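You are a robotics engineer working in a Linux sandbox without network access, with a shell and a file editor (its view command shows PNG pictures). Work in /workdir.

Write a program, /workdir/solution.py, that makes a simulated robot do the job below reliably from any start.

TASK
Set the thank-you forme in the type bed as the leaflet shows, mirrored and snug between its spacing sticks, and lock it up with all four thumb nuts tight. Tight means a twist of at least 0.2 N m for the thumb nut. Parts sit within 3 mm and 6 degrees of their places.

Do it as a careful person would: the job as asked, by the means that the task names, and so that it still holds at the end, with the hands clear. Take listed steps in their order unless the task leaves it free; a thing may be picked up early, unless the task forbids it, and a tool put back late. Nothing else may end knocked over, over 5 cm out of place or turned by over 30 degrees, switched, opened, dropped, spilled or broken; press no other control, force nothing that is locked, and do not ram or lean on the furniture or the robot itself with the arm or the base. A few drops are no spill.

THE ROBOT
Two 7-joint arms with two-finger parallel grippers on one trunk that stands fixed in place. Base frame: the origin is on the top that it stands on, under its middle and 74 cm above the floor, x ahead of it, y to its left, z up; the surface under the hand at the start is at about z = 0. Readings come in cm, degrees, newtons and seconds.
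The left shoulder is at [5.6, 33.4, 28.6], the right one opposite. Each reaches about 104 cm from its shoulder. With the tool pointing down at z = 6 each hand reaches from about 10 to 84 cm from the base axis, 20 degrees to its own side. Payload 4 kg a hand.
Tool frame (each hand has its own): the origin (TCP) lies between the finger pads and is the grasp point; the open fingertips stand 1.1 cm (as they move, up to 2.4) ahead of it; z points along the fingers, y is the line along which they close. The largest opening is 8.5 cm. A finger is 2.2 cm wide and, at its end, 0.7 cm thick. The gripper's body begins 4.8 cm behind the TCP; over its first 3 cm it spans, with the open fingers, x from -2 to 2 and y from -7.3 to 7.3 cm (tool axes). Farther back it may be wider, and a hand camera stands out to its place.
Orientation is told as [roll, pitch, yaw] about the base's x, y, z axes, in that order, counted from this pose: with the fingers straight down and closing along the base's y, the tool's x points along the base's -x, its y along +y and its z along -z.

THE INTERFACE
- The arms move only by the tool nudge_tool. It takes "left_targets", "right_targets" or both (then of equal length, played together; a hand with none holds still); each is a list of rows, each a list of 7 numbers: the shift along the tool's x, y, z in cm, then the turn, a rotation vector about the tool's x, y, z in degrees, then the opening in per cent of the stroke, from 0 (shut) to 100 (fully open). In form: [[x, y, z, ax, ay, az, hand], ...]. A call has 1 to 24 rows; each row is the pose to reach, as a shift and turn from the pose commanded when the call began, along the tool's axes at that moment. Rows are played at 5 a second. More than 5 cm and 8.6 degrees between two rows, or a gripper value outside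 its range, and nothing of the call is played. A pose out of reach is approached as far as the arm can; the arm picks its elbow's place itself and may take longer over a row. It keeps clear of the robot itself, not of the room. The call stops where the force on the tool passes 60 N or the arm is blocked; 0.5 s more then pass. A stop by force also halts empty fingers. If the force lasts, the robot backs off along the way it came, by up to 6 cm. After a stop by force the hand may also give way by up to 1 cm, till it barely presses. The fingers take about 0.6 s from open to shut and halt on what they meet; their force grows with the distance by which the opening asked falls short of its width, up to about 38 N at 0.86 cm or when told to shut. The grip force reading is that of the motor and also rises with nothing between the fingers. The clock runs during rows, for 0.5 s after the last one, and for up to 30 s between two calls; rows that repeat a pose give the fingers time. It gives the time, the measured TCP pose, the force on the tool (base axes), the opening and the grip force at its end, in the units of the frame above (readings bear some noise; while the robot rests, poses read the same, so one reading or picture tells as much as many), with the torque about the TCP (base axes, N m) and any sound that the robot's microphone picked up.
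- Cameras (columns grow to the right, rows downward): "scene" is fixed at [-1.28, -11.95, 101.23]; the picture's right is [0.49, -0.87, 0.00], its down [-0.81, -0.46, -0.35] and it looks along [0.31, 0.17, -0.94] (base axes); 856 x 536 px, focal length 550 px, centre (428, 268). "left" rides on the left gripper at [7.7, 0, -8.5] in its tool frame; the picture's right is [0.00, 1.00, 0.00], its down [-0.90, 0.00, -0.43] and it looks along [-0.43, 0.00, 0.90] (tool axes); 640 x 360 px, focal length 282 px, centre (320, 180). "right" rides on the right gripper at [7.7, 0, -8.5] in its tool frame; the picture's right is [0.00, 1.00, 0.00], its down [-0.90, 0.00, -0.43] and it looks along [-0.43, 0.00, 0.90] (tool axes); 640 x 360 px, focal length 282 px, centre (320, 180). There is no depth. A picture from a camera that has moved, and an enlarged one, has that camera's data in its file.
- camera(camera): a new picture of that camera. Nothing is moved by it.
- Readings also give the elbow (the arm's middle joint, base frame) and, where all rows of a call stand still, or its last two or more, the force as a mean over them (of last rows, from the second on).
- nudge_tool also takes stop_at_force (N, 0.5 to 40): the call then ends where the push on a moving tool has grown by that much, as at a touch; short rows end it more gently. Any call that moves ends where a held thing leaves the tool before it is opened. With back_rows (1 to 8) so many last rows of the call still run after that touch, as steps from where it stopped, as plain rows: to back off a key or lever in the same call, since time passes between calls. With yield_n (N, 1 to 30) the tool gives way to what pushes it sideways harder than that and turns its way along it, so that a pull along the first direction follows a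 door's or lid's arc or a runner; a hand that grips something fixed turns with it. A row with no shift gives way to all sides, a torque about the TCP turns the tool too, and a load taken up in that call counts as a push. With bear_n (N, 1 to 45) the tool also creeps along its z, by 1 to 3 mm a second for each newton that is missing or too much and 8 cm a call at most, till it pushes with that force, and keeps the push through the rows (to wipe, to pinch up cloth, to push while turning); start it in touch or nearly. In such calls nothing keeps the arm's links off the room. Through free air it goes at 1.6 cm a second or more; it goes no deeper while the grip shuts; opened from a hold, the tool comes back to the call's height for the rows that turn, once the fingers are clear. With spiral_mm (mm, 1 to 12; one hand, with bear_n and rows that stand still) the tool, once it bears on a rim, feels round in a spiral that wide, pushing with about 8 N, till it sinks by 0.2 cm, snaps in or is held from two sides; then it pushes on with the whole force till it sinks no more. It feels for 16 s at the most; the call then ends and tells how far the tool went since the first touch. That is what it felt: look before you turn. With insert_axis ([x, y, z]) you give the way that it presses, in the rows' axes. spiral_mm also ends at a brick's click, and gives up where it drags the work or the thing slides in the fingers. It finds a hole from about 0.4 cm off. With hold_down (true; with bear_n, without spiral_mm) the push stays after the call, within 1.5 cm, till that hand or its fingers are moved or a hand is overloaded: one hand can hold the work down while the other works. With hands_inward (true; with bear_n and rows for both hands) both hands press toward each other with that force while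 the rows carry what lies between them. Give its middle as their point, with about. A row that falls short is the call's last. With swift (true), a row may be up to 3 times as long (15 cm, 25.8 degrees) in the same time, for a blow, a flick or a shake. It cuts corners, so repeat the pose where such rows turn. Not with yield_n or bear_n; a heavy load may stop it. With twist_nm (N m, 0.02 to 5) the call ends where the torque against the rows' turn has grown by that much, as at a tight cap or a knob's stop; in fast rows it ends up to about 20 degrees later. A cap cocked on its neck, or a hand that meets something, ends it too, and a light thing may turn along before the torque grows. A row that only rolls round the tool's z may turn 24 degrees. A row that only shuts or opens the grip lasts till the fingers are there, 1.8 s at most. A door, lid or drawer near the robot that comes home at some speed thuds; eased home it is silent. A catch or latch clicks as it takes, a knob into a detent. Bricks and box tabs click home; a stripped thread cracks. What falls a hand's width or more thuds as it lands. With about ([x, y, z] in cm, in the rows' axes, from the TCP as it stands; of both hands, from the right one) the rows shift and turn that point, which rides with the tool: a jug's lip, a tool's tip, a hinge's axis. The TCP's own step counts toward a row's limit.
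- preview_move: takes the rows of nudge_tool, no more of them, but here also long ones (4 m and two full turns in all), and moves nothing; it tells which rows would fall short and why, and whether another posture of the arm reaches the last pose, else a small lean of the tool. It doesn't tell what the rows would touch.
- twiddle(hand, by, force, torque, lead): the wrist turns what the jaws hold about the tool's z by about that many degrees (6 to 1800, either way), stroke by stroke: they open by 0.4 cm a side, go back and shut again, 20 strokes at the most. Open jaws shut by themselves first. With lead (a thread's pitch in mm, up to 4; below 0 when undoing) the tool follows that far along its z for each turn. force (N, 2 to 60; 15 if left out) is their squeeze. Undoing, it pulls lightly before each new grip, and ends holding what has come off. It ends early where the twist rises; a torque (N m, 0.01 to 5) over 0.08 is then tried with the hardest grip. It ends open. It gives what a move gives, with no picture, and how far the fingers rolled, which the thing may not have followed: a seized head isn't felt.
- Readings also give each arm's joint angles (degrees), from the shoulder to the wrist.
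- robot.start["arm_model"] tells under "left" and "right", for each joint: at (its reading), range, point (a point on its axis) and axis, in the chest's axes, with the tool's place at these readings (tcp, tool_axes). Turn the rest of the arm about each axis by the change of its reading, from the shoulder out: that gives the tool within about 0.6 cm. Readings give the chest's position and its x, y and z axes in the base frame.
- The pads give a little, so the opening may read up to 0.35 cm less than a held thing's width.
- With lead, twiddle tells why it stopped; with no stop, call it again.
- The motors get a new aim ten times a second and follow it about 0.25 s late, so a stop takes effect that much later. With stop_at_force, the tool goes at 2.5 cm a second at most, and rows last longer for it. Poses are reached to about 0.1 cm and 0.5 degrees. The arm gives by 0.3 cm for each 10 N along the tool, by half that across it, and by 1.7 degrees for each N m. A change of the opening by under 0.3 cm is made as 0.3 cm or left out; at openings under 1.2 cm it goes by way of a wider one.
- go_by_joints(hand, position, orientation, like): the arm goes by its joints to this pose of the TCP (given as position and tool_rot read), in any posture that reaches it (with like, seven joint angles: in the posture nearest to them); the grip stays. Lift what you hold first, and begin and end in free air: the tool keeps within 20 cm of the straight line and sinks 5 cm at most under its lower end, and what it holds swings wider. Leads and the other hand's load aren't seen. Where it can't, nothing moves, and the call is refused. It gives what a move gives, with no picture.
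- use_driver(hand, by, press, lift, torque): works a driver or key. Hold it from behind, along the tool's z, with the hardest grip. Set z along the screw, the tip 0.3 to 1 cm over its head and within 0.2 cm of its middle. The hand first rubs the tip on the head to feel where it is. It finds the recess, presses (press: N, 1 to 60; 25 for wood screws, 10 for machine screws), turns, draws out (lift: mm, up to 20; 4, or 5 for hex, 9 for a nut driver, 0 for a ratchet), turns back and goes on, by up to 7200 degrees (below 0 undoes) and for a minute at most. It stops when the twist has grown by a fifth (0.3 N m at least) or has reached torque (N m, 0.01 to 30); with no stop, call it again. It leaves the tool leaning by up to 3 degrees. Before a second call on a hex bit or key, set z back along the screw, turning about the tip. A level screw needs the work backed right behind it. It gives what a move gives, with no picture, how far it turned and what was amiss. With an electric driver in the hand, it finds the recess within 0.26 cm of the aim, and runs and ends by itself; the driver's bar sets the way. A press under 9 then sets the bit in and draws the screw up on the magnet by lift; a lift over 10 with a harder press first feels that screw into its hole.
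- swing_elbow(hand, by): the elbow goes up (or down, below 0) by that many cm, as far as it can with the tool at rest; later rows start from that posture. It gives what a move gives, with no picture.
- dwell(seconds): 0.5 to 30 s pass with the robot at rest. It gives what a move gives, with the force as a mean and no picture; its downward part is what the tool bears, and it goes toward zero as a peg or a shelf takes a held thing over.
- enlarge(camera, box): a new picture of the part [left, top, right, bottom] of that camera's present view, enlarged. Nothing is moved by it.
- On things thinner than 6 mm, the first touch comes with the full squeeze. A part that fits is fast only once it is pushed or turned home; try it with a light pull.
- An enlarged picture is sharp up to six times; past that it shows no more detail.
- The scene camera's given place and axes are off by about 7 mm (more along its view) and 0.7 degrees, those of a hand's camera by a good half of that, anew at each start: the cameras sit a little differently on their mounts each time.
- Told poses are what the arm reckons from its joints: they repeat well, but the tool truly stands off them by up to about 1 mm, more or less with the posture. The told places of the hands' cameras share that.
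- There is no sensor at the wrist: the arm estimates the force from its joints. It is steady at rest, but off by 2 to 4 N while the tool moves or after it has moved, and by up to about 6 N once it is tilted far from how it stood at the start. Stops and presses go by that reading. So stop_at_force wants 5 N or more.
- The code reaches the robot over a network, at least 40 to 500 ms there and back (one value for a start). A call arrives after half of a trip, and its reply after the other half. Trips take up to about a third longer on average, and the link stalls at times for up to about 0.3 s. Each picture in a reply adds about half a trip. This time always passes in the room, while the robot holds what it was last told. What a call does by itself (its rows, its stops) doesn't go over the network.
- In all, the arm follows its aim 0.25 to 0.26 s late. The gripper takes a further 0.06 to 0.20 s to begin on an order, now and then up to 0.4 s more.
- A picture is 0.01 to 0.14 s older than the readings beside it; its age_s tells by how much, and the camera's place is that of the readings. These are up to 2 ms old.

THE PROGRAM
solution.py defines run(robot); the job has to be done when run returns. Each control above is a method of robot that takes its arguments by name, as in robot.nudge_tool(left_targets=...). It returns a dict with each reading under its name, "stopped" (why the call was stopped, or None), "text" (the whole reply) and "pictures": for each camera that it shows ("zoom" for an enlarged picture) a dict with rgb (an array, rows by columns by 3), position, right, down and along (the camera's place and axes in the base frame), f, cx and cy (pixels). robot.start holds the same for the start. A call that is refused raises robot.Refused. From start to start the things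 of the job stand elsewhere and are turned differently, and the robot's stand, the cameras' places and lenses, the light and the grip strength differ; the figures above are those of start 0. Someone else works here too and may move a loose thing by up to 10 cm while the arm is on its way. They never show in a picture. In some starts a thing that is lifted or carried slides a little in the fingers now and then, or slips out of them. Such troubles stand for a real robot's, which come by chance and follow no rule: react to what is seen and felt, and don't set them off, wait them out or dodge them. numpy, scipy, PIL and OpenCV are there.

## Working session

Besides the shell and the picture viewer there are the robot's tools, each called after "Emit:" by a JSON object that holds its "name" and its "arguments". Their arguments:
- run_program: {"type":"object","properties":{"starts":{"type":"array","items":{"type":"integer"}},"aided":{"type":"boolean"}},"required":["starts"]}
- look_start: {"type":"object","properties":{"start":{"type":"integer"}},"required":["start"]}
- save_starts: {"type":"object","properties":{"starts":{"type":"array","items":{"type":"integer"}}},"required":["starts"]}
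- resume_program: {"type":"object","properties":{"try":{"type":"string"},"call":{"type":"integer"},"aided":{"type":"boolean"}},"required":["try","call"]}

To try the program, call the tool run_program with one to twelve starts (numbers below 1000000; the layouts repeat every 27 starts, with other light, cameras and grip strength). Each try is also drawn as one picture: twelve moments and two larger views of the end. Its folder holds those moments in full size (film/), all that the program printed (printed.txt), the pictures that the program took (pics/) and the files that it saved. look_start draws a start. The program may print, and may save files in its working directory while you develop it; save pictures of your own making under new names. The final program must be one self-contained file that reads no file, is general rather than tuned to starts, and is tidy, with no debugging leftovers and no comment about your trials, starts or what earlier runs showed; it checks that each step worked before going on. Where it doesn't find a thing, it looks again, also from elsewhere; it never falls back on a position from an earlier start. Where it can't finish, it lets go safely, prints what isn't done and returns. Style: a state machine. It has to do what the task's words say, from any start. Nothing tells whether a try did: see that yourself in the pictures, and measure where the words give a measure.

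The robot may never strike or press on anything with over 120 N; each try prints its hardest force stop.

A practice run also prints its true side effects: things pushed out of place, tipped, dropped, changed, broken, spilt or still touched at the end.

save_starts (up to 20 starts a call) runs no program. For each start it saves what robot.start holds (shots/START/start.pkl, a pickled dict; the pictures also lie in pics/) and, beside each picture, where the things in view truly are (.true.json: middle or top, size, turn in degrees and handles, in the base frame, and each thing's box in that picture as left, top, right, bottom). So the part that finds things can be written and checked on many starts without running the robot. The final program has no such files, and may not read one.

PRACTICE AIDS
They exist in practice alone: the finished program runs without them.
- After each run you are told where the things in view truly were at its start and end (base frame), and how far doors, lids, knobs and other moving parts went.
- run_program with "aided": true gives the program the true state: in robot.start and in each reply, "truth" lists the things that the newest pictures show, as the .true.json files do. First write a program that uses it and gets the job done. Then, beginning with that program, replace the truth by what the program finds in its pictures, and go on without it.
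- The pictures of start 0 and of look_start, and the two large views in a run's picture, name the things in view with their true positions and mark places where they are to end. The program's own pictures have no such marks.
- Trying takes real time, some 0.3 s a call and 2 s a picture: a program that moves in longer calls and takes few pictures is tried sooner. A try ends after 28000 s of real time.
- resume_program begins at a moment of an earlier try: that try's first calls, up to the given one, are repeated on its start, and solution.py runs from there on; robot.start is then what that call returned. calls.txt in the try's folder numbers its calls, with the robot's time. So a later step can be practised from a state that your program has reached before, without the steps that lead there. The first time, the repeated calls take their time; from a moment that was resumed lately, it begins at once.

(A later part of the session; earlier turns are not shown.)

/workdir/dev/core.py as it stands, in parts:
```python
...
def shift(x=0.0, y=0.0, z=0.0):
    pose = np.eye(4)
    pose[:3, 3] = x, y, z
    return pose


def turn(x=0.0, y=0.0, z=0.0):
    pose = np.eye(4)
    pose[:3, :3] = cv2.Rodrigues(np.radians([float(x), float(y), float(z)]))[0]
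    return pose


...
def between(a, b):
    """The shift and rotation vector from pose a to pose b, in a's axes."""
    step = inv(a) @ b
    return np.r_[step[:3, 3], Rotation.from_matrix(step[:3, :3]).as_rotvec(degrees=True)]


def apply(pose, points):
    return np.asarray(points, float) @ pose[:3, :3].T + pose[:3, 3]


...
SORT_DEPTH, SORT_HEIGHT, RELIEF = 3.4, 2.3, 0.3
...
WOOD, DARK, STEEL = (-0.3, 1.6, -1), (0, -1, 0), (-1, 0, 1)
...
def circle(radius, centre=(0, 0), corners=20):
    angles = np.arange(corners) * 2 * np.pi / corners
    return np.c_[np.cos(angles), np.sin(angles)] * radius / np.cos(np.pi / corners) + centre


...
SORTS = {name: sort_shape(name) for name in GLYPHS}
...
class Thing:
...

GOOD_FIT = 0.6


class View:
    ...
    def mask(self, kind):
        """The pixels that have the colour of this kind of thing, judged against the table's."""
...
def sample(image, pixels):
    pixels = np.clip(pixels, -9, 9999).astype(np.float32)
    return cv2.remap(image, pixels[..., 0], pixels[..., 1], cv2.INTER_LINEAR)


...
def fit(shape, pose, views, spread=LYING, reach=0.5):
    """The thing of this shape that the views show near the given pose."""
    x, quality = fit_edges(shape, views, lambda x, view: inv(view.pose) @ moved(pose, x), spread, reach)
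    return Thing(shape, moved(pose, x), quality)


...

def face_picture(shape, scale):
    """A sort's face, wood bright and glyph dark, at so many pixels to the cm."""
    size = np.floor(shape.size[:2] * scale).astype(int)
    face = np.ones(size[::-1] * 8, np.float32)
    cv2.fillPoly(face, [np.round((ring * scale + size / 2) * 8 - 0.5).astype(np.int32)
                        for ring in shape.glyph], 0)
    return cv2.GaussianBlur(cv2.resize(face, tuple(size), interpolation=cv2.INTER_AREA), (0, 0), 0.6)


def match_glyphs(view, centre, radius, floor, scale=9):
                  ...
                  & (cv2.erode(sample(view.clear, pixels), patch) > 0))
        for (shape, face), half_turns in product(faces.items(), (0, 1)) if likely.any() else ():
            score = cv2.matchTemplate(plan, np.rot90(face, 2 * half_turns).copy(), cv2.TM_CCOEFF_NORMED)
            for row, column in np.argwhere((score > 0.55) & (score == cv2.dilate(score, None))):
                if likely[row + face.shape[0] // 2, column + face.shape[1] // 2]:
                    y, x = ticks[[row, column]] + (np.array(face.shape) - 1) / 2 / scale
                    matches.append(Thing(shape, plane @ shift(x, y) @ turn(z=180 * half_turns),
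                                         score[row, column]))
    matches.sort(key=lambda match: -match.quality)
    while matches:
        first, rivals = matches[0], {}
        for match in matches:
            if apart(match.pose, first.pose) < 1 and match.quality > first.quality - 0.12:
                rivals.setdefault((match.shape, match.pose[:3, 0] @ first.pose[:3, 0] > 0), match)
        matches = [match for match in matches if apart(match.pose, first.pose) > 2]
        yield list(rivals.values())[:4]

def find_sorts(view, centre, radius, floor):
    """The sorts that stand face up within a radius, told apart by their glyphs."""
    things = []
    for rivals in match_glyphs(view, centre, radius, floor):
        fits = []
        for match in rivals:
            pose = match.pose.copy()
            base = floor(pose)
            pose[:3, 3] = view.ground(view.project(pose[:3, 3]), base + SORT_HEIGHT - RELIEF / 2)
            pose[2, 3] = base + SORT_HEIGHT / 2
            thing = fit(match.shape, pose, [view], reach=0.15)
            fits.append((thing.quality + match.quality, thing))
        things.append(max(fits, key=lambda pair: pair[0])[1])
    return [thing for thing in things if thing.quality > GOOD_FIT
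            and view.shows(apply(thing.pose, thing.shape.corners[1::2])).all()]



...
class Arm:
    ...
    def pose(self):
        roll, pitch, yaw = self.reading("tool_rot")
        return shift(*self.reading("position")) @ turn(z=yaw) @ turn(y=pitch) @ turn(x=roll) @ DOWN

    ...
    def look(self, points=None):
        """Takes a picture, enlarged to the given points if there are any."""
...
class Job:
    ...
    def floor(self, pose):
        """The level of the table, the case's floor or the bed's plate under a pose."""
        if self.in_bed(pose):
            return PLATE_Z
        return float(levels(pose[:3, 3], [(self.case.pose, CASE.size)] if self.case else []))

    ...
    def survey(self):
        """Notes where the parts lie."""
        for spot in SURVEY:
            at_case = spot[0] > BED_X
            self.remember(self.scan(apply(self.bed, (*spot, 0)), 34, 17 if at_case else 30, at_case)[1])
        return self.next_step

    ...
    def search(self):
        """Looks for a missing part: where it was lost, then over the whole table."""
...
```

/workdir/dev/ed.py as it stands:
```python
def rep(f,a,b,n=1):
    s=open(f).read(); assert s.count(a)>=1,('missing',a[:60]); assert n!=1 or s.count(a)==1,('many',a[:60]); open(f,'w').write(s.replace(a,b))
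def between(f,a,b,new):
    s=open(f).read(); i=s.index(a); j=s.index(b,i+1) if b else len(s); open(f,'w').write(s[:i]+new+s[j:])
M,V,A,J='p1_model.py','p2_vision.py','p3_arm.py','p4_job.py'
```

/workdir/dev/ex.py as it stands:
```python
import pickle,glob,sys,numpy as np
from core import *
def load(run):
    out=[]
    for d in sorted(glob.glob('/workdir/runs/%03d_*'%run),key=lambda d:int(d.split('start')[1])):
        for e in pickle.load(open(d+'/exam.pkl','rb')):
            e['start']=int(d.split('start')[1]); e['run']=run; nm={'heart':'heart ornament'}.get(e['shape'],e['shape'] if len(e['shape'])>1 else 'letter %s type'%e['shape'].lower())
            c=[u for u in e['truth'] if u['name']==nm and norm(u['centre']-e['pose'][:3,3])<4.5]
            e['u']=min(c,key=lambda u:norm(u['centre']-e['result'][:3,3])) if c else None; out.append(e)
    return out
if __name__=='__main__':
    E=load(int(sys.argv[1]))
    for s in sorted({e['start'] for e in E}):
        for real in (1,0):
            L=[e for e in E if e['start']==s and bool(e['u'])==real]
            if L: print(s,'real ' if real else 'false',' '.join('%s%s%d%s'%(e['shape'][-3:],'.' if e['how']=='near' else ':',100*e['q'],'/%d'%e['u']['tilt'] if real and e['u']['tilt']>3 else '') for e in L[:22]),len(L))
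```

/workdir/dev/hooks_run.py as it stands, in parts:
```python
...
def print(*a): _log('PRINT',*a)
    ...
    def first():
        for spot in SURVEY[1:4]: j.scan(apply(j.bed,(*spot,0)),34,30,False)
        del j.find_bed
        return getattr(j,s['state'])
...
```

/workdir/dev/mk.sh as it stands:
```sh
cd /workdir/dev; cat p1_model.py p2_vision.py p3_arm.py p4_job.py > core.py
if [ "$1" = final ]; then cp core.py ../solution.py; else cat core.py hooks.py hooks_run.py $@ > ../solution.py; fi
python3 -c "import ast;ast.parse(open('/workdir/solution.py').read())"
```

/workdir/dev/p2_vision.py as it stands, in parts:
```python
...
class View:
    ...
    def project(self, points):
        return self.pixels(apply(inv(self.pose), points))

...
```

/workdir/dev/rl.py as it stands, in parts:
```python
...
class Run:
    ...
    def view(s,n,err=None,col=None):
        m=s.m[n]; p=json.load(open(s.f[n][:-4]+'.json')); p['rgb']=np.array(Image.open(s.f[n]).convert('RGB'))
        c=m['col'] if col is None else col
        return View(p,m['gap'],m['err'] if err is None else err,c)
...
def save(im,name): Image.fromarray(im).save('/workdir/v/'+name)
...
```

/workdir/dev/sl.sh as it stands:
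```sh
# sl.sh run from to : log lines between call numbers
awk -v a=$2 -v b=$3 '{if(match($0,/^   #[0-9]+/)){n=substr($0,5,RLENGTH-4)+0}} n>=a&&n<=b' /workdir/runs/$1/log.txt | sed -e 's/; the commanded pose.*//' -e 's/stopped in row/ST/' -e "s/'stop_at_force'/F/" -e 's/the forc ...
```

View /workdir/v/a.png

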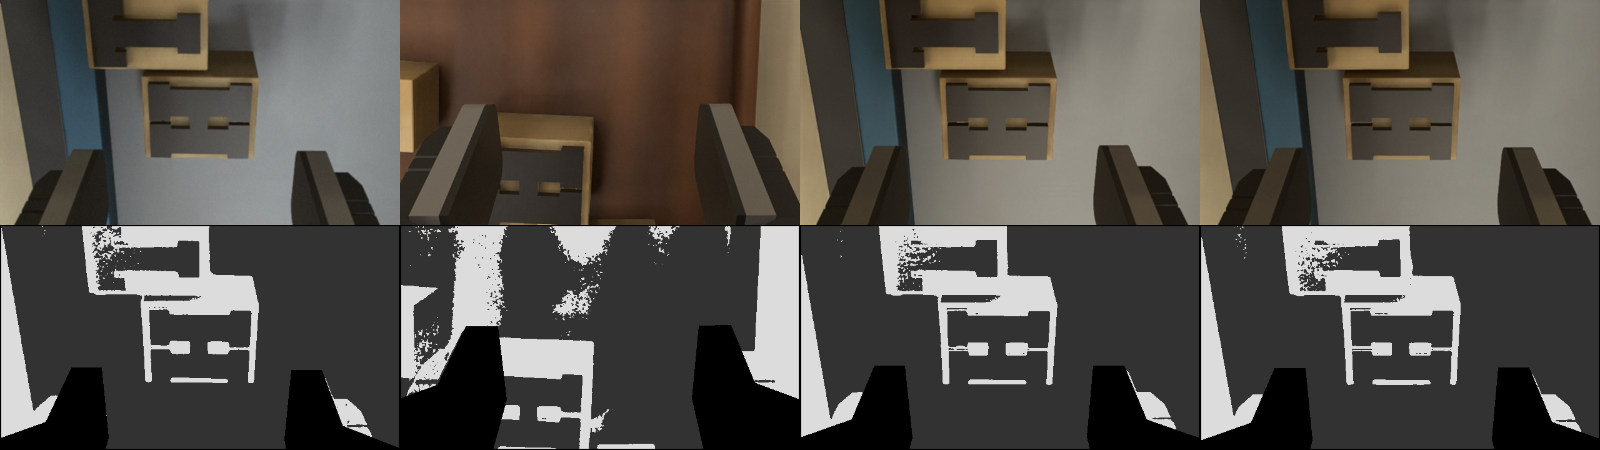

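```bash
cd /workdir/dev && cp core.py core_old.py && python3 - <<'E'
from ed import *
between(V,'def face_picture','    matches.sort(','''def face_picture(shape, scale, parallax):
    """A sort's face, wood bright and glyph dark, at so many pixels to the cm.

    The top of the raised glyph appears shifted against the wood by the parallax."""
    size = np.floor(shape.size[:2] * scale).astype(int)
    face = np.ones(size[::-1] * 4, np.float32)
    for offset in np.linspace(0, parallax, 3):
        cv2.fillPoly(face, [np.int32(((ring + offset) * scale + size / 2) * 4) for ring in shape.glyph], 0)
    return cv2.GaussianBlur(cv2.resize(face, tuple(size), interpolation=cv2.INTER_AREA), (0, 0), 0.6)


def match_glyphs(view, centre, radius, floor, scale=9):
    """Compares the view within a radius with the face of each sort, turned every way.

    For each place that looks like a sort, yields the rival matches there, the best first."""
    level = floor(shift(*centre[:2])) + SORT_HEIGHT - RELIEF
    ticks = np.arange(-radius - 2, radius + 2, 1 / scale)
    grid = np.stack([*np.meshgrid(ticks, ticks), np.zeros((len(ticks),) * 2)], -1)
    green = cv2.GaussianBlur(view.rgb[..., 1], (0, 0), 0.4 * view.f / view.pose[2, 3] / scale)
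    wood = view.mask("pale").astype(np.float32)
    patch = np.ones((2 * scale,) * 2, np.uint8)
    matches = []
    for yaw in range(0, 360, 5):
        plane = shift(*centre[:2], level) @ turn(z=yaw)
        eye = apply(inv(plane), view.pose[:3, 3])
        pixels = view.pixels(apply(inv(view.pose) @ plane, grid))
        plan = sample(green, pixels)
        likely = ((cv2.blur(sample(wood, pixels), (3 * scale,) * 2) > 0.06)
                  & (cv2.erode(plan, patch) < 0.7 * cv2.dilate(plan, patch))
                  & (cv2.erode(sample(view.clear, pixels), patch) > 0))
        for shape in SORTS.values() if likely.any() else ():
            face = face_picture(shape, scale, -RELIEF * eye[:2] / eye[2])
            score = cv2.matchTemplate(plan, face, cv2.TM_CCOEFF_NORMED)
            for row, column in np.argwhere((score > THR) & (score == cv2.dilate(score, None))):
                if likely[row + face.shape[0] // 2, column + face.shape[1] // 2]:
                    y, x = ticks[[row, column]] + (np.array(face.shape) - 1) / 2 / scale
                    matches.append(Thing(shape, plane @ shift(x, y), score[row, column]))
''')
rep(V,'base + SORT_HEIGHT - RELIEF / 2)','base + SORT_HEIGHT - RELIEF)')
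rep(V,'GOOD_FIT = 0.6\n','GOOD_FIT = 0.6\nTHR = 0.5\n')
E
sh mk.sh; cat > t8.py <<'E'
from exv import *
import core,core_old,sys,time,re
core.THR=0.35
NM=lambda u:{'heart ornament':'heart'}.get(u['name']) or (u['name'].split()[1].upper() if u['name'].startswith('letter') else None)
for st in map(int,sys.argv[1:]):
    R=Run(13,st); log=open(R.dir+'/log.txt').read(); n=int(re.search(r'STATE survey.*?#(\d+) look',log,re.S)[1])
    v=R.view(n); bed=R.m[n]['bed']; c=apply(bed,(36,10,0)); T=[u for u in R.m[n]['truth'] if NM(u)]
    for mod in (core_old,core):
        t0=time.time(); M=list(mod.match_glyphs(v,c,17,lambda p:0.5)); out=[]
        for u in T:
            k=[i for i,m in enumerate(M) if norm(m[0].pose[:2,3]-u['centre'][:2])<1.3]
            out.append('%s:%s'%(NM(u)[0],'%d/%d'%(100*M[k[0]][0].quality,k[0]) if k else '--'))
        print(st,'%.0fs'%(time.time()-t0),sum(m[0].quality>.55 for m in M),sum(m[0].quality>.5 for m in M),*sorted(out),flush=True)
E
export OMP_NUM_THREADS=1; (python3 t8.py 0 1 2 3 4 5 >/tmp/a.txt & python3 t8.py 6 7 8 9 10 11 > /tmp/b.txt; wait); cat /tmp/a.txt /tmp/b.txt
```

```text
0 2s 60 60 A:89/5 H:83/11 K:88/7 N:90/4 O:88/8 T:93/3 U:88/9 Y:94/1 h:94/2 h:95/0
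0 9s 68 81 A:93/3 H:87/11 K:90/9 N:93/6 O:92/7 T:93/2 U:93/4 Y:96/0 h:93/5 h:95/1
1 2s 70 70 A:90/4 H:89/6 K:84/11 N:85/8 O:92/2 T:89/7 U:85/9 Y:95/1 h:92/3 h:96/0
1 9s 73 87 A:94/3 H:93/5 K:90/8 N:87/10 O:94/4 T:91/7 U:88/9 Y:97/0 h:95/2 h:96/1
2 2s 78 78 A:95/0 H:71/11 K:92/6 N:88/9 O:93/3 T:92/5 U:93/4 Y:91/7 h:94/2 h:95/1
2 11s 81 98 A:94/2 H:79/11 K:90/9 N:90/8 O:93/5 T:93/4 U:94/1 Y:91/7 h:94/3 h:96/0
3 2s 57 57 A:89/4 H:88/5 K:86/11 N:87/10 O:88/6 T:91/3 U:88/7 Y:96/0 h:93/2 h:95/1
3 7s 60 75 A:92/3 H:87/11 K:90/7 N:89/8 O:92/4 T:92/5 U:88/9 Y:94/1 h:93/2 h:94/0
4 2s 62 62 A:88/8 H:82/11 K:84/9 N:89/7 O:91/4 T:93/3 U:89/6 Y:94/1 h:94/2 h:95/0
4 9s 69 79 A:93/4 H:85/11 K:89/9 N:91/6 O:93/5 T:94/2 U:90/8 Y:96/0 h:93/3 h:94/1
5 2s 74 74 A:92/6 H:83/11 K:85/10 N:93/4 O:91/7 T:94/1 U:92/5 Y:96/0 h:93/3 h:94/2
5 10s 82 97 A:94/4 H:86/11 K:89/9 N:92/7 O:93/6 T:94/3 U:93/5 Y:96/0 h:95/2 h:96/1
6 2s 69 69 A:73/10 H:79/9 K:85/8 N:-- O:86/7 T:92/4 U:97/0 Y:92/5 h:94/2 h:96/1
6 9s 78 90 A:76/10 H:82/9 K:89/5 N:-- O:86/8 T:94/1 U:94/2 Y:93/4 h:94/3 h:96/0
7 2s 64 64 A:89/7 H:-- K:92/5 N:85/10 O:92/4 T:95/1 U:88/8 Y:94/2 h:94/3 h:95/0
7 7s 63 70 A:92/7 H:-- K:93/5 N:85/10 O:91/8 T:95/3 U:93/6 Y:96/1 h:95/2 h:97/0
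8 2s 67 67 A:90/7 H:-- K:86/10 N:87/8 O:92/4 T:95/2 U:91/6 Y:94/3 h:95/1 h:96/0
8 9s 71 81 A:94/3 H:-- K:89/8 N:89/9 O:92/5 T:95/1 U:92/6 Y:93/4 h:94/2 h:96/0
9 2s 67 67 A:91/5 H:88/8 K:86/10 N:85/11 O:93/2 T:92/4 U:88/9 Y:95/1 h:93/3 h:96/0
9 9s 73 84 A:93/5 H:90/8 K:91/6 N:87/11 O:94/4 T:94/2 U:88/10 Y:96/0 h:94/3 h:96/1
10 2s 66 66 A:91/7 H:90/9 K:84/11 N:93/4 O:92/6 T:94/3 U:94/2 Y:93/5 h:94/0 h:94/1
10 8s 71 86 A:93/5 H:87/10 K:86/11 N:92/7 O:94/3 T:94/4 U:93/6 Y:94/2 h:95/0 h:95/1
11 2s 66 66 A:-- H:83/10 K:87/9 N:91/7 O:92/4 T:92/5 U:94/1 Y:91/8 h:94/3 h:95/0
11 8s 69 83 A:-- H:86/10 K:88/9 N:92/7 O:95/3 T:95/1 U:93/4 Y:91/8 h:95/2 h:96/0
```

```bash
cd /workdir/dev && cat > t9.py <<'E'
from exv import *
import re
ims=[]
for st,nm in [(6,'n'),(7,'h'),(8,'h'),(11,'a')]:
    R=Run(13,st); log=open(R.dir+'/log.txt').read(); n=int(re.search(r'STATE survey.*?#(\d+) look',log,re.S)[1])
    v=R.view(n); u=[u for u in R.m[n]['truth'] if u['name']=='letter %s type'%nm][0]
    im=v.rgb.astype(np.uint8).copy(); cv2.circle(im,tuple(v.project(u['centre']).astype(int).tolist()),25,(255,0,255),1); ims.append(im)
save(np.vstack([np.hstack(ims[:2]),np.hstack(ims[2:])]),'a.png')
E
python3 t9.py; for s in 0 1 2 3 4 5 6 7 8 9 10 11; do grep -m1 "found \[" /workdir/runs/013_start$s/log.txt | sed 's/.*found//' | tr -d "', " | cut -c1-80; done
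```

```text
[AEHKNORTUYbnutbnutbnutbnutheartheartkbarkbarstickstickstick]
[AEHKNORTUYbnutbnutbnutbnutheartheartkbarkbarstickstickstick]
[AEHKNORTUYbnutbnutbnutbnutheartheartkbarkbarstickstickstick]
[AEEHNORTUYbnutbnutbnutbnutheartheartkbarkbarstickstickstick]
[AEHKNORTUYbnutbnutbnutbnutheartheartkbarkbarstickstickstick]
[AEHKNORTUYbnutbnutbnutbnutheartheartkbarkbarstickstickstick]
[AEHKORTUYbnutbnutbnutbnutheartheartkbarkbarstickstickstick]
[AEKNORTUYbnutbnutbnutbnutheartheartkbarstickstickstick]
[AEKNORTUYbnutbnutbnutbnutheartheartkbarkbarstickstickstick]
[AEHKNORTUYbnutbnutbnutbnutheartheartkbarkbarstickstickstick]
[AEEHNORTUYbnutbnutbnutbnutheartheartkbarkbarstickstickstick]
[EEHNORTUYbnutbnutbnutbnutheartkbarkbarstickstickstick]
```

View /workdir/v/a.png

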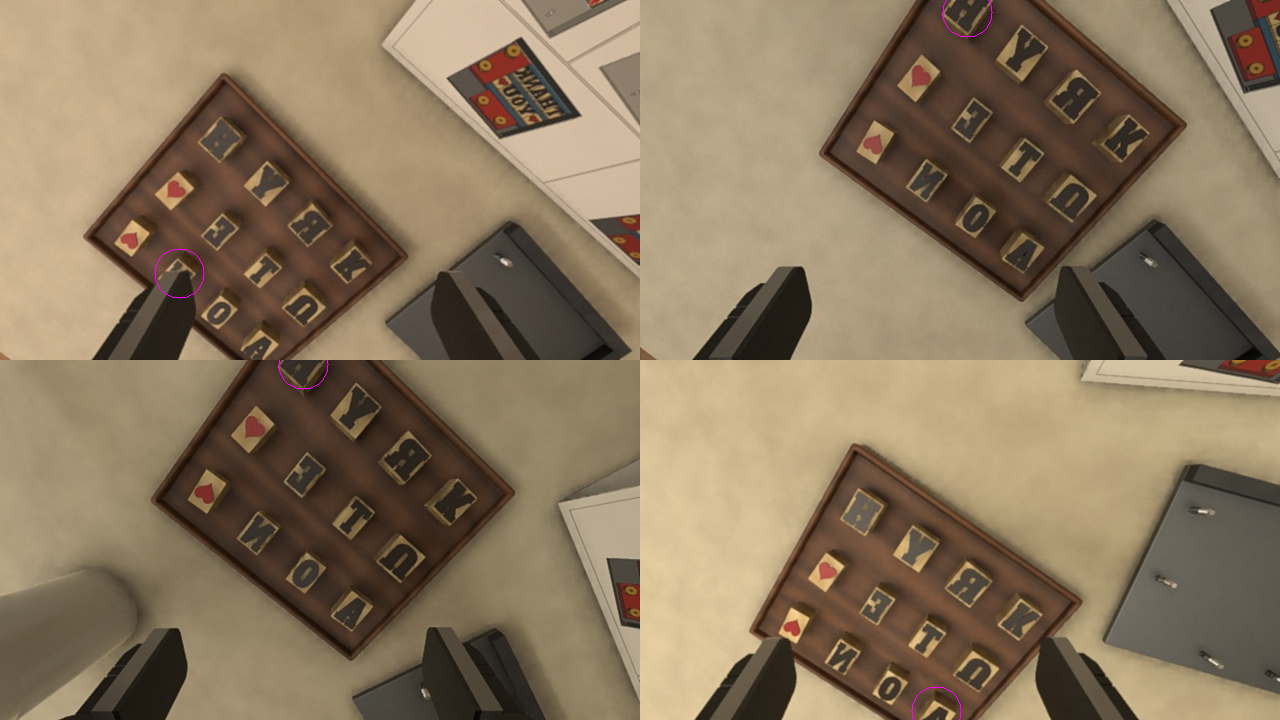

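```bash
cd /workdir/dev && cat > t10.py <<'E'
from exv import *
import core,sys,time,re
NM=lambda u:{'heart ornament':'heart'}.get(u['name']) or (u['name'].split()[1].upper() if u['name'].startswith('letter') else None)
for st in map(int,sys.argv[1:]):
    R=Run(13,st); log=open(R.dir+'/log.txt').read(); n=int(re.search(r'STATE survey.*?#(\d+) look',log,re.S)[1])
    v=R.view(n); bed=R.m[n]['bed']; c=apply(bed,(36,10,0)); T=[u for u in R.m[n]['truth'] if NM(u)]; out=[]; t0=time.time()
    import core_old
    for k,m in enumerate(islice(core_old.match_glyphs(v,c,17,lambda p:0.5),24)):
        if n+1+k not in R.m: break
        z=R.view(n+1+k); place=m[0].pose[:3,3]
        for rivals in match_glyphs(z,place,1.5,lambda p:0.5):
            F=[]
            for match in rivals:
                pose=match.pose.copy(); pose[2,3]=0.5+SORT_HEIGHT/2; t=fit(match.shape,pose,[z],reach=0.15); F.append((t.quality+match.quality,t,match.quality))
            F.sort(key=lambda f:-f[0]); t=F[0][1]
            if t.quality>0.55:
                u=[NM(u) for u in T if norm(t.pose[:2,3]-u['centre'][:2])<1.5]; oth=[f for f in F if f[1].shape is not t.shape]
                out.append('%d%s%s:%d,%d%s'%(100*m[0].quality,t.shape.name[0],'' if u==[t.shape.name] or not u and t.shape.name in 'ER' and k<12 else '!!%s'%u,100*F[0][2],100*t.quality,'(%s%d)'%(oth[0][1].shape.name[0],100*(F[0][0]-oth[0][0])) if oth else ''))
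    print(st,'%.0fs'%(time.time()-t0),*out,flush=True)
E
export OMP_NUM_THREADS=1; (python3 t10.py 0 1 2 3 4 5 >/tmp/a.txt & python3 t10.py 6 7 8 9 10 11 > /tmp/b.txt; wait); cat /tmp/a.txt /tmp/b.txt
```

```text
0 10s 95h:97,97 94Y:94,98(A56) 94h:95,93 93T:93,92 90N:90,92 89A:95,93 88E:87,94 88K:94,94 88O:93,96 88U:94,96 87R:92,98 83H:90,96
1 9s 96h:94,90 95Y:96,97(A54) 92O:92,96 92h:95,94 89H:92,96 89T:93,95 85N:86,91 85U:93,96 84E:86,96 84K:91,89 67A:78,92(Y49) 66K:84,89
2 10s 95A:94,93 95h:95,96 94h:94,95 93O:91,96 93U:92,97 92T:93,94 92K:96,96 91Y:93,92(A39) 90R:91,95 88N:91,93 88E:88,93 71H:81,88
3 10s 96Y:97,98(A53) 95h:95,96 93h:91,96 91T:94,96 89A:94,94 88U:91,96 87N:89,89 86K:95,96 63K:53,71(T48) 62K:70,96(E38)
4 10s 95h:94,94 94Y:95,94(A55) 94h:95,97 93T:95,91 91O:93,95 90R:94,91 89U:95,98 89N:90,91 88A:93,92 84K:92,96 83E:90,91 82H:90,95 62A:60,92(T44)
5 9s 96Y:95,97(A54) 94T:96,94 94h:94,95 93h:96,96 93N:94,92 92U:97,97 92A:94,92 91O:92,96 88R:90,97(H50) 87E:89,94 85K:92,95 83H:90,95 67K:74,94(E31)
6 9s 97U:95,95 96h:97,94 94h:94,93 92E:89,94 90R:92,96 86O:92,94 85K:93,96 79H:90,92 73A:94,83(Y51) 65K:62,95(E36)
7 9s 95h:97,98 95T:94,98 94Y:94,97(A53) 94h:93,94 91R:93,96 89A:95,92 88U:95,97 85E:89,96 85N:86,93 64h:82,97 63A:73,91(Y47) 62h:78,94
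8 9s 96h:96,96 95h:97,98 95T:94,98 94Y:96,94(A48) 92O:89,97 92R:91,97 91U:95,99 90A:94,95 87N:89,91 86E:90,95 86K:91,95
9 10s 96h:97,91 95Y:96,93(A47) 93O:94,95 93h:95,93 92T:95,97 91A:96,91 90E:87,94 89R:95,97 88H:92,95 88U:93,95 86K:94,91 85N:90,88 66A:73,91(Y46) 65K:62,90(E30) 64T!!['U']:57,55(E3)
10 10s 94h:94,94 94h:96,95 94U:94,97 94T:95,94 93N:93,94 93Y:94,99(A53) 92O:90,95 91A:95,92 91E:88,94 90H:90,98 89R:92,98 84K:92,92 69E!!['K']:53,63 66K:57,92(E30) 65A:58,94(T43)
11 9s 95h:96,95 94U:95,95 94R:94,96 94h:97,93 92O:96,94 92T:96,95 92E:87,94 91N:96,91 91Y:92,96(A52) 87K:94,95 83H:80,88 70U:58,95(O62) 68Y:60,95(A33) 67E!!['K']:52,61 64O:66,94
```

```bash
cd /workdir/dev && cat > t11.py <<'E'
from exv import *
import core,sys,time,re
for st in map(int,sys.argv[1:]):
    R=Run(13,st); log=open(R.dir+'/log.txt').read(); out=[]
    L=[(int(m[1]),m[2],[float(m[k]) for k in(3,4,5)]) for m in re.finditer(r'#(\d+) look[^\n]*\n seen (\w+) \((\S+) (\S+) (\S+)',log)]
    L+={1:[(197,'H',[37.2,12.8,2.15])],11:[(147,'H',[40.7,9.3,2.15]),(185,'H',[40.7,9.3,2.15])]}.get(st,[])
    for n,name,c in L:
        z=R.view(n); F=[]
        for rivals in match_glyphs(z,np.array(c),1.2,lambda p:c[2]-1.15):
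            for match in rivals:
                pose=match.pose.copy(); pose[2,3]=c[2]; t=fit(match.shape,pose,[z],reach=0.15); F.append((t.quality+match.quality,t,match.quality))
            break
        F.sort(key=lambda f:-f[0]); t=F[0][1]
        out.append((F[0][0],'%s%s:%d,%d'%(name[0],'' if name==t.shape.name else '!!',100*F[0][2],100*t.quality)))
    print(st,len(out),*[o[1] for o in sorted(out)[:7]],flush=True)
E
export OMP_NUM_THREADS=1; (python3 t11.py 0 1 2 3 4 5 >/tmp/a.txt & python3 t11.py 6 7 8 9 10 11 > /tmp/b.txt; wait); cat /tmp/a.txt /tmp/b.txt
```

```text
0 22 K:81,71 H:78,82 h:94,73 Y:91,78 H:88,89 Y:90,89 K:94,86
1 21 H:57,77 O:74,75 H:90,88 K:94,85 H:91,89 K:92,89 T:95,87
2 26 K:91,82 Y:94,85 T:89,90 H:92,88 H:93,89 H:93,90 N:94,88
3 22 H:88,87 H:91,87 K:94,85 K:92,91 Y:95,89 N:94,90 N:94,90
4 22 H:70,79 O:83,79 h:93,73 Y:90,79 O:80,89 H:88,86 Y:89,90
5 23 Y:93,83 H:90,88 H:91,89 K:92,90 K:94,88 N:95,89 N:93,90
6 23 O:75,68 H:68,80 U:94,84 H:89,88 K:91,89 T:95,86 N:93,88
7 20 N:90,88 H:91,89 K:94,88 K:92,91 N:94,89 H:88,95 T:94,90
8 20 H:82,83 T:93,74 A:88,83 A:94,80 T:89,86 Y:93,83 h:94,83
9 23 H:90,81 h:88,88 H:91,89 K:94,86 N:95,88 A:93,89 N:94,89
10 11 H:91,88 K:94,88 H:91,91 N:95,89 K:94,90 K:94,90 T:95,89
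11 22 H!!:61,18 H!!:55,42 O:73,80 U:70,84 K:87,88 H:87,88 H:92,86
```

```bash
cd /workdir/dev && for e in "view.log_colour @ np.float32(WOOD)" "view.rgb @ np.float32(WOOD)"; do python3 - "$e" <<'E'
import sys
s=open('p2_vision.py').read()
s=s.replace("    wood = view.mask(\"pale\")","    tone = cv2.GaussianBlur(%s, (0, 0), 0.4 * view.f / view.pose[2, 3] / scale)\n    wood = view.mask(\"pale\")"%sys.argv[1]).replace("cv2.matchTemplate(plan,","cv2.matchTemplate(sample(tone,pixels),")
open('core.py','w').write(open('p1_model.py').read()+s+open('p3_arm.py').read()+open('p4_job.py').read())
E
export OMP_NUM_THREADS=1; (python3 t11.py 0 1 2 3 4 5 >/tmp/a.txt & python3 t11.py 6 7 8 9 10 11 > /tmp/b.txt; wait); cat /tmp/a.txt /tmp/b.txt | cut -c1-50; done
```

```text
0 22 K:95,71 h:99,73 Y:96,78 H:95,82 K:94,86 H:95,
1 21 H:92,77 O:96,75 K:95,85 H:95,87 T:96,87 H:95,
2 26 K:94,82 Y:97,85 H:96,86 N:94,90 N:96,88 H:96,
3 22 K:94,85 H:94,86 H:94,89 N:95,90 K:95,91 Y:97,
4 22 h:99,73 H:93,79 Y:96,79 O:98,79 H:94,87 K:94,
5 23 Y:96,83 K:94,88 H:93,89 H:95,88 K:95,90 N:96,
6 23 O:95,68 H:94,81 U:95,84 T:96,86 N:96,88 H:95,
7 20 K:94,88 H:95,88 N:95,88 N:95,89 T:95,90 K:95,
8 20 T:95,74 A:95,80 A:94,83 H:94,84 K:95,84 Y:96,
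9 23 H:94,80 K:94,86 H:95,88 N:95,88 N:95,89 h:97,
10 11 H:94,88 K:95,88 N:96,89 T:97,89 K:96,90 H:95
11 22 H:93,78 H:93,78 O:96,81 U:95,84 H:94,86 K:94
0 22 K:91,71 h:98,73 H:90,82 Y:95,78 K:95,86 H:91,
1 21 H:89,77 O:91,75 K:95,85 H:93,89 H:93,89 T:96,
2 26 K:94,82 Y:95,85 H:94,88 H:94,89 T:94,90 N:96,
3 22 H:91,89 H:92,87 K:95,85 Y:96,89 K:94,91 N:95,
4 22 H:89,79 h:98,73 O:93,79 Y:95,79 H:91,87 A:94,
5 23 Y:95,83 H:92,88 H:92,89 K:94,88 K:94,90 N:96,
6 23 O:86,68 H:88,80 U:95,84 H:91,89 T:95,86 K:93,
7 20 H:93,88 N:94,88 K:95,88 N:96,89 T:95,90 K:94,
8 20 T:95,74 H:90,84 A:96,80 A:94,83 Y:95,83 K:95,
9 23 H:92,81 K:95,86 H:93,89 h:94,88 N:96,88 U:94,
10 11 H:93,88 K:94,88 H:93,91 N:96,89 K:95,90 K:96
11 22 H:85,78 H:86,78 O:90,80 U:89,84 K:89,88 H:92
```

```bash
cd /workdir/dev && python3 - <<'E'
from ed import *
between(V,'    green = cv2.GaussianBlur(view.rgb[..., 1], (0, 0), 0.4 * view.f','    matches.sort(','''    tone = cv2.GaussianBlur(view.log_colour @ np.float32(WOOD), (0, 0), 0.4 * view.f / view.pose[2, 3] / scale)
    wood = view.mask("pale").astype(np.float32)
    patch = np.ones((2 * scale,) * 2, np.uint8)
    matches = []
    for yaw in range(0, 360, 6):
        plane = shift(*centre[:2], level) @ turn(z=yaw)
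        eye = apply(inv(plane), view.pose[:3, 3])
        pixels = view.pixels(apply(inv(view.pose) @ plane, grid))
        plan = sample(tone, pixels)
        likely = ((cv2.blur(sample(wood, pixels), (3 * scale,) * 2) > 0.06)
                  & (cv2.morphologyEx(plan, cv2.MORPH_GRADIENT, patch) > 0.25)
                  & (cv2.erode(sample(view.clear, pixels), patch) > 0))
        for shape in SORTS.values() if likely.any() else ():
            face = face_picture(shape, scale, -RELIEF * eye[:2] / eye[2])
            score = cv2.matchTemplate(plan, face, cv2.TM_CCOEFF_NORMED)
            for row, column in np.argwhere((score > THR) & (score == cv2.dilate(score, None))):
                if likely[row + face.shape[0] // 2, column + face.shape[1] // 2]:
                    y, x = ticks[[row, column]] + (np.array(face.shape) - 1) / 2 / scale
                    matches.append(Thing(shape, plane @ shift(x, y), score[row, column]))
''')
rep('t8.py','for mod in (core_old,core)','for mod in (core,)'); rep('t8.py','THR=0.35','THR=0.6'); rep('t8.py','>.55','>.75'); rep('t8.py','>.5 ','>.7 ')
E
sh mk.sh; export OMP_NUM_THREADS=1; for t in t8 t10; do (python3 $t.py 0 1 2 3 4 5 >/tmp/a.txt & python3 $t.py 6 7 8 9 10 11 > /tmp/b.txt; wait); cat /tmp/a.txt /tmp/b.txt; done
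```

```text
0 2s 13 16 A:90/8 H:91/6 K:89/9 N:91/7 O:92/4 T:94/3 U:92/5 Y:95/2 h:96/1 h:97/0
1 2s 13 19 A:90/5 H:89/7 K:86/10 N:86/9 O:91/4 T:92/3 U:88/8 Y:92/2 h:95/0 h:95/1
2 2s 11 23 A:92/6 H:66/35 K:90/8 N:89/9 O:92/5 T:94/3 U:92/4 Y:95/2 h:96/0 h:96/1
3 2s 12 17 A:93/5 H:92/7 K:90/11 N:93/4 O:94/3 T:92/6 U:91/9 Y:94/2 h:96/0 h:96/1
4 3s 12 15 A:94/5 H:92/7 K:89/11 N:91/9 O:94/4 T:94/3 U:94/6 Y:96/1 h:96/2 h:97/0
5 2s 14 20 A:91/6 H:90/7 K:88/10 N:89/8 O:93/4 T:94/2 U:92/5 Y:94/3 h:96/0 h:96/1
6 2s 12 18 A:73/12 H:75/11 K:86/6 N:-- O:85/7 T:91/3 U:90/4 Y:92/2 h:95/0 h:95/1
7 2s 11 13 A:90/6 H:-- K:90/8 N:89/9 O:93/3 T:92/4 U:90/5 Y:95/2 h:96/0 h:96/1
8 2s 12 14 A:92/5 H:-- K:87/9 N:88/8 O:94/2 T:93/3 U:89/6 Y:93/4 h:96/0 h:96/1
9 2s 12 13 A:92/5 H:90/9 K:91/8 N:88/10 O:93/4 T:93/2 U:92/6 Y:93/3 h:96/0 h:96/1
10 2s 13 18 A:90/6 H:87/9 K:87/10 N:89/7 O:92/4 T:92/3 U:91/5 Y:93/2 h:96/0 h:96/1
11 2s 12 19 A:-- H:90/7 K:88/8 N:85/10 O:90/6 T:92/3 U:91/5 Y:94/1 h:93/2 h:96/0
0 9s 95h:99,97 94Y:97,98(A57) 94h:98,93 93T:97,92 90N:95,92 89A:96,93(Y51) 88E:94,94 88K:95,94 88O:97,96 88U:95,96 87R:95,98 83H:97,96 67U:60,95(E57)
1 8s 96h:98,90 95Y:97,97(A54) 92O:96,96 92h:98,94 89H:96,96 89T:95,95 85N:92,91 85U:95,96 84E:93,96 84K:92,89 71U:56,95(O49) 67A:83,92(Y49) 66K:88,89
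2 10s 95A:94,93(Y50) 95h:97,96 94h:97,95 93O:94,96 93U:95,97 92T:97,94 92K:97,96 91Y:98,92(A42) 90R:94,95(H50) 88N:93,93 88E:94,93 71H:95,88(R45) 64A:61,93(T46)
3 11s 96Y:98,98(A54) 95h:97,96 93h:97,96 91T:97,96 89A:95,94(Y57) 88U:96,96 87N:96,89 86K:96,96 63K:61,71(A18) 62K:74,96(E42)
4 8s 95h:97,94 94Y:98,94(A56) 94h:97,97 93T:98,91 91O:95,95 90R:96,91 89U:97,98 89N:93,91 88A:97,92 84K:94,96 83E:96,91 82H:97,95 62A:68,92(Y48)
5 9s 96Y:98,97(A55) 94T:98,94 94h:98,95 93h:98,96 93N:97,92 92U:97,97 92A:95,92(Y48) 91O:94,96 88R:93,97(H49) 87E:97,94 85K:96,95 83H:97,95 71A!!['K']:53,58(K22) 71U:66,97(H64) 67K:82,94(E37)
6 8s 97U:95,95 96h:98,94 94h:97,93 92E:91,94 90R:97,96 86O:97,94 85K:95,96 79H:95,92 73A:96,83(Y49) 71U:69,95(H68) 65K:65,95(E39)
7 8s 95h:99,98 95T:96,98 94Y:97,97(A54) 94h:98,94 91R:95,96(H48) 89A:96,92(Y47) 88U:95,97 85E:95,96 85N:94,93 64h:89,97 63A:75,91(Y43) 62h:94,94
8 7s 96h:99,96 95h:98,98 95T:97,98 94Y:97,94(A49) 92O:94,97 92R:96,97 91U:97,99 90A:97,95 87N:92,91 86E:94,95 86K:94,95
9 9s 96h:99,91 95Y:96,93(A48) 93O:97,95 93h:98,93 92T:97,97 91A:96,91(Y51) 90E:90,94 89R:98,97 88H:95,95 88U:95,95 86K:97,91 85N:94,88 66A:79,91(Y46) 65K:63,90(E29)
10 10s 94h:98,94 94h:98,95 94U:95,97 94T:96,94 93N:94,94 93Y:96,99(A55) 92O:95,95 91A:95,92(Y49) 91E:94,94 90H:94,98(R51) 89R:95,98(H44) 84K:95,92 70U:54,96(O53) 69K:60,69(E11) 66K:61,92(E30) 65A:65,94(T51)
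11 8s 95h:97,95 94U:95,95 94R:97,96 94h:97,93 92O:96,94 92T:94,95 92E:91,94 91N:95,91 91Y:94,96(A53) 87K:97,95 83H:92,88(R39) 75H:58,88(R31) 70U:68,95(E66) 68Y:65,95(A34) 67K:56,70(A12) 64O:71,94
```

```bash
cd /workdir/dev && grep -h "fit look_at_bed" /workdir/runs/013_*/log.txt | sed 's/.*q//' | sort | awk '{a[int($1*20)/20]++} END{for(k in a) print k,a[k]}' | sort | tr '\n' ';'; echo; grep -h "left the tool" /workdir/runs/013_*/log.txt | grep -v PRINT | cut -c1-200 | head -8; grep -h "fit sees_placed" /workdir/runs/013_*/log.txt | sed -e 's/  fit sees_placed //' -e 's/\[.*q//' | awk '{k=$1; q=$NF; if(!(k in m)||q<m[k])m[k]=q; n[k]++; if(q<0.7)l[k]++} END{for(k in m) printf "%s min %s low %d/%d; ",k,m[k],l[k],n[k]}'
```

```text
0 2;0.3 1;0.35 2;0.4 4;0.45 1;0.5 4;0.55 4;0.6 3;0.65 7;0.7 18;0.75 58;0.8 103;0.85 131;0.9 73;0.95 29;
   #84 nudge l n6  [24.56,7.06,7.43] [0.2,0.1,53.1] [0.4,0.6,0.8] 0.0 q [-32 128  30  41] t154 stopped in row 6 (left hand): the held thing left the tool; the commanded pose is now the  
   #969 nudge l n12  [22.61,-10.52,7.38] [-0.2,0.1,-176.9] [-1.7,0.7,-2.0] 0.0 q [  0 101  42 -72] t2157 stopped in row 8 (left hand): the held thing left the tool; the commanded pose is now the  
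   #625 nudge r n6  [12.1,19.55,7.31] [-0.2,5.0,43.4] [-2.1,-0.3,-0.3] 0.0 q [-17  82  56 133] t915 stopped in row 5 (right hand): the held thing left the tool; the commanded pose is now the 
   #331 nudge r n9  [32.23,4.12,7.69] [0.1,0.4,-89.7] [-1.7,1.5,-0.2] 0.0 q [-23 103  42  17] t577 stopped in row 5 (right hand): the held thing left the tool; the commanded pose is now the 
   #378 nudge r n13  [31.96,0.94,7.68] [2.3,4.8,128.4] [0.0,1.7,-0.8] 0.0 q [ 32 106  46 -86] t639 stopped in row 6 (right hand): the held thing left the tool; the commanded pose is now the 
   #673 nudge r n13  [38.44,-19.78,7.48] [0.3,0.1,179.2] [0.5,-1.1,0.2] 0.0 q [  5 123  30 -19] t1269 stopped in row 9 (right hand): the held thing left the tool; the commanded pose is now the 
   #491 nudge l n12  [45.32,5.54,11.5] [0.0,0.3,64.2] [-0.4,0.4,1.1] 0.0 q [-14  96  50  72] t817 stopped in row 9 (left hand): the held thing left the tool; the commanded pose is now the  
   #516 nudge l n12  [47.57,18.03,7.28] [0.0,-0.1,-179.5] [-0.6,-0.2,-0.3] 3.01 q [ 19 106  40  -4] t875 stopped in row 12 (left hand): the held thing left the tool; the commanded pose is now the 
lock min 0.62 low 5/13; N min 0.66 low 3/41; A min 0.63 low 2/43; O min 0.14 low 19/34; T min 0.62 low 4/48; thumb min 0.14 low 2/54; U min 0.67 low 5/33; H min 0.65 low 2/45; heart min 0.63 low 24/68; spacing min 0.67 low 1/42; K min 0.75 low 0/41; Y min 0.62 low 17/35; 
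```

```bash
cd /workdir/dev && for s in 0 1 2 3 4 5 6 7 8 9 10 11; do awk -v s=$s '/^STATE/{st=$2" "$3" "$4} / look /{n=$1} /fit look_at_bed/{q=substr($NF,2)+0; if(q<0.66) print s,st,n,q}' /workdir/runs/013_start$s/log.txt; done | tr '\n' ';'; echo; for s in 0 1 2 3 4 5 6 7 8 9 10 11; do awk -v s=$s '/^STATE/{st=$2" "$3" "$4} / look /{n=$1} /fit sees_placed/{q=substr($NF,2)+0; if(q<0.6) print s,st,n,$3,q}' /workdir/runs/013_start$s/log.txt; done | tr '\n' ';'
```

```text
0 start_nut thumb nut #685 0;0 start_nut thumb nut #845 0;5 approach thumb nut #933 0.35;5 start_nut thumb nut #1017 0.65;6 approach thumb nut #859 0.64;6 approach thumb nut #864 0.59;6 approach thumb nut #870 0.55;8 start_nut thumb nut #630 0.59;8 check thumb nut #635 0.57;8 check thumb nut #646 0.61;11 start_nut thumb nut #828 0.65;11 check thumb nut #844 0.31;11 start_nut thumb nut #899 0.54;11 start_nut thumb nut #920 0.53;11 start_nut thumb nut #941 0.53;11 start_nut thumb nut #962 0.54;11 approach thumb nut #1018 0.6;11 approach thumb nut #1026 0.47;11 start_nut thumb nut #1102 0.41;11 start_nut thumb nut #1123 0.38;11 start_nut thumb nut #1144 0.44;11 start_nut thumb nut #1165 0.4;11 start_nut thumb nut #1186 0.42;
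2 check O in #520 O 0.14;11 check thumb nut #845 thumb 0.14;11 check thumb nut #845 thumb 0.16;
```

```bash
cd /workdir/dev && sh sl.sh 013_start2 508 521 170; sh sl.sh 013_start2 521 600 150 | grep -E "silh|seen|thing |STATE" | head -20
```

```text
   #508 nudge r n9  [34.44,-9.15,14.92] [0.3,0.1,-60.0] [1.5,-2.1,-0.3] 8.53 q [-26 114  46  66] t954  
   #509 nudge r n9  [35.02,-33.04,13.02] [0.1,-0.1,-70.0] [-0.1,-0.9,0.7] 8.53 q [-20 129  37 100] t957  
   #510 nudge l n15  [39.25,21.6,12.89] [-0.1,0.4,-130.9] [-0.1,-2.1,0.1] 4.8 q [ 11 120  40 -62] t961  
   #511 look left f356
  fit look_at_bed bed [-0.03, 0.01, 0.03, 0.0, 0.0, 0.02] q0.96
   #512 nudge l n5  [39.22,21.53,7.8] [0.2,0.1,-131.4] [1.3,-1.6,-0.5] 4.8 q [  9 123  30 -60] t964  
   #513 look left f818
 seen O (39.35 21.71 2.17 y-130.9 t0.0) q0.94 ~o type d(-0.05 0.01 -0.03) y-180 tilt0
STATE pick O in line 2 #513 real 999
   #514 nudge l n10 {F: 10} [39.19,21.58,4.88] [0.0,-0.3,-130.9] [1.7,-1.3,0.1] 4.8 q [  7 124  25 -58] t967  
   #515 nudge l n3  [39.21,21.58,4.9] [0.0,-0.3,-130.9] [1.7,-1.2,0.3] 3.41 q [  7 124  25 -58] t969  
    H [0.16, -0.01, 2.7] tilt 0 at [39.3, 21.7, 2.2] F 43.8
STATE slide_sort O in line 2 #515 real 1003
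   #516 nudge l n24 {F: 10} [38.7,21.99,4.94] [-0.3,0.6,-60.2] [0.2,1.1,-0.4] 3.41 q [  26  125   29 -108] t972 ST 13 (left hand): touch
    H [0.2, 0.03, 2.74] tilt 1 at [38.6, 22.2, 2.2] F 44.0
   #517 nudge l n3  [38.75,21.95,4.95] [-0.3,0.6,-60.3] [0.8,-0.4,-1.1] 3.75 q [  26  125   29 -108] t974  
   #518 nudge l n7  [38.74,22.03,12.94] [-0.3,0.6,-60.3] [0.2,-2.0,-1.2] 3.75 q [  36  121   43 -118] t976  
STATE check O in line 2 #518 real 1015
   #519 look left f336
  fit look_at_bed bed [0.01, -0.03, -0.02, -0.0, 0.0, -0.05] q0.84
   #520 look left f860
  fit sees_placed O [-0.29, 0.14, -0.0, -0.0, 0.0, -0.72] q0.14
STATE search O in line 2 #520 real 1017
   #521 nudge l n11  [43.06,25.1,21.5] [-0.1,0.0,-119.9] [-1.0,-0.3,-1.6] 8.53 q [ 25 107  59 -64] t981  
 silhouette anywhere [548, 550, 555] from (38.47 22.16 2.16 y119.7 t0.0) -> O (38.56 22.19 2.14 y119.8 t0.5) q0.93 ~o type d(-0.04 -0.01 -0.06) y-0 ti
 seen O (38.50 22.18 2.14 y119.8 t0.0) q0.97 ~o type d(-0.10 -0.02 -0.06) y-0 tilt0
  thing O (38.50 22.18 2.14 y119.8 t0.0) q0.97 ~o type d(-0.10 -0.02 -0.06) y-0 tilt0
STATE choose O in line 2 #555 real 1086
STATE approach O in line 2 #555 real 1092
 seen O (38.58 22.20 2.16 y119.5 t0.0) q0.92 ~o type d(-0.02 0.00 -0.04) y-0 tilt0
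STATE pick O in line 2 #559 real 1102
STATE carry O in line 2 #561 real 1107
STATE put_down O in line 2 #564 real 1114
STATE choose O in line 2 #567 real 1121
STATE approach O in line 2 #567 real 1121
 seen O (39.19 21.45 2.16 y44.8 t0.0) q0.88 ~o type d(-0.01 -0.05 -0.04) y1 tilt0
STATE pick O in line 2 #571 real 1125
STATE slide_sort O in line 2 #573 real 1129
STATE check O in line 2 #576 real 1142
STATE accept O in line 2 #578 real 1143
STATE inspect U in line 2 #578 real 1143
STATE choose U in line 2 #587 real 1150
STATE approach U in line 2 #587 real 1151
 seen U (52.97 40.61 1.68 y-113.5 t0.0) q0.95 ~u type d(-0.13 0.01 -0.02) y0 tilt0
```

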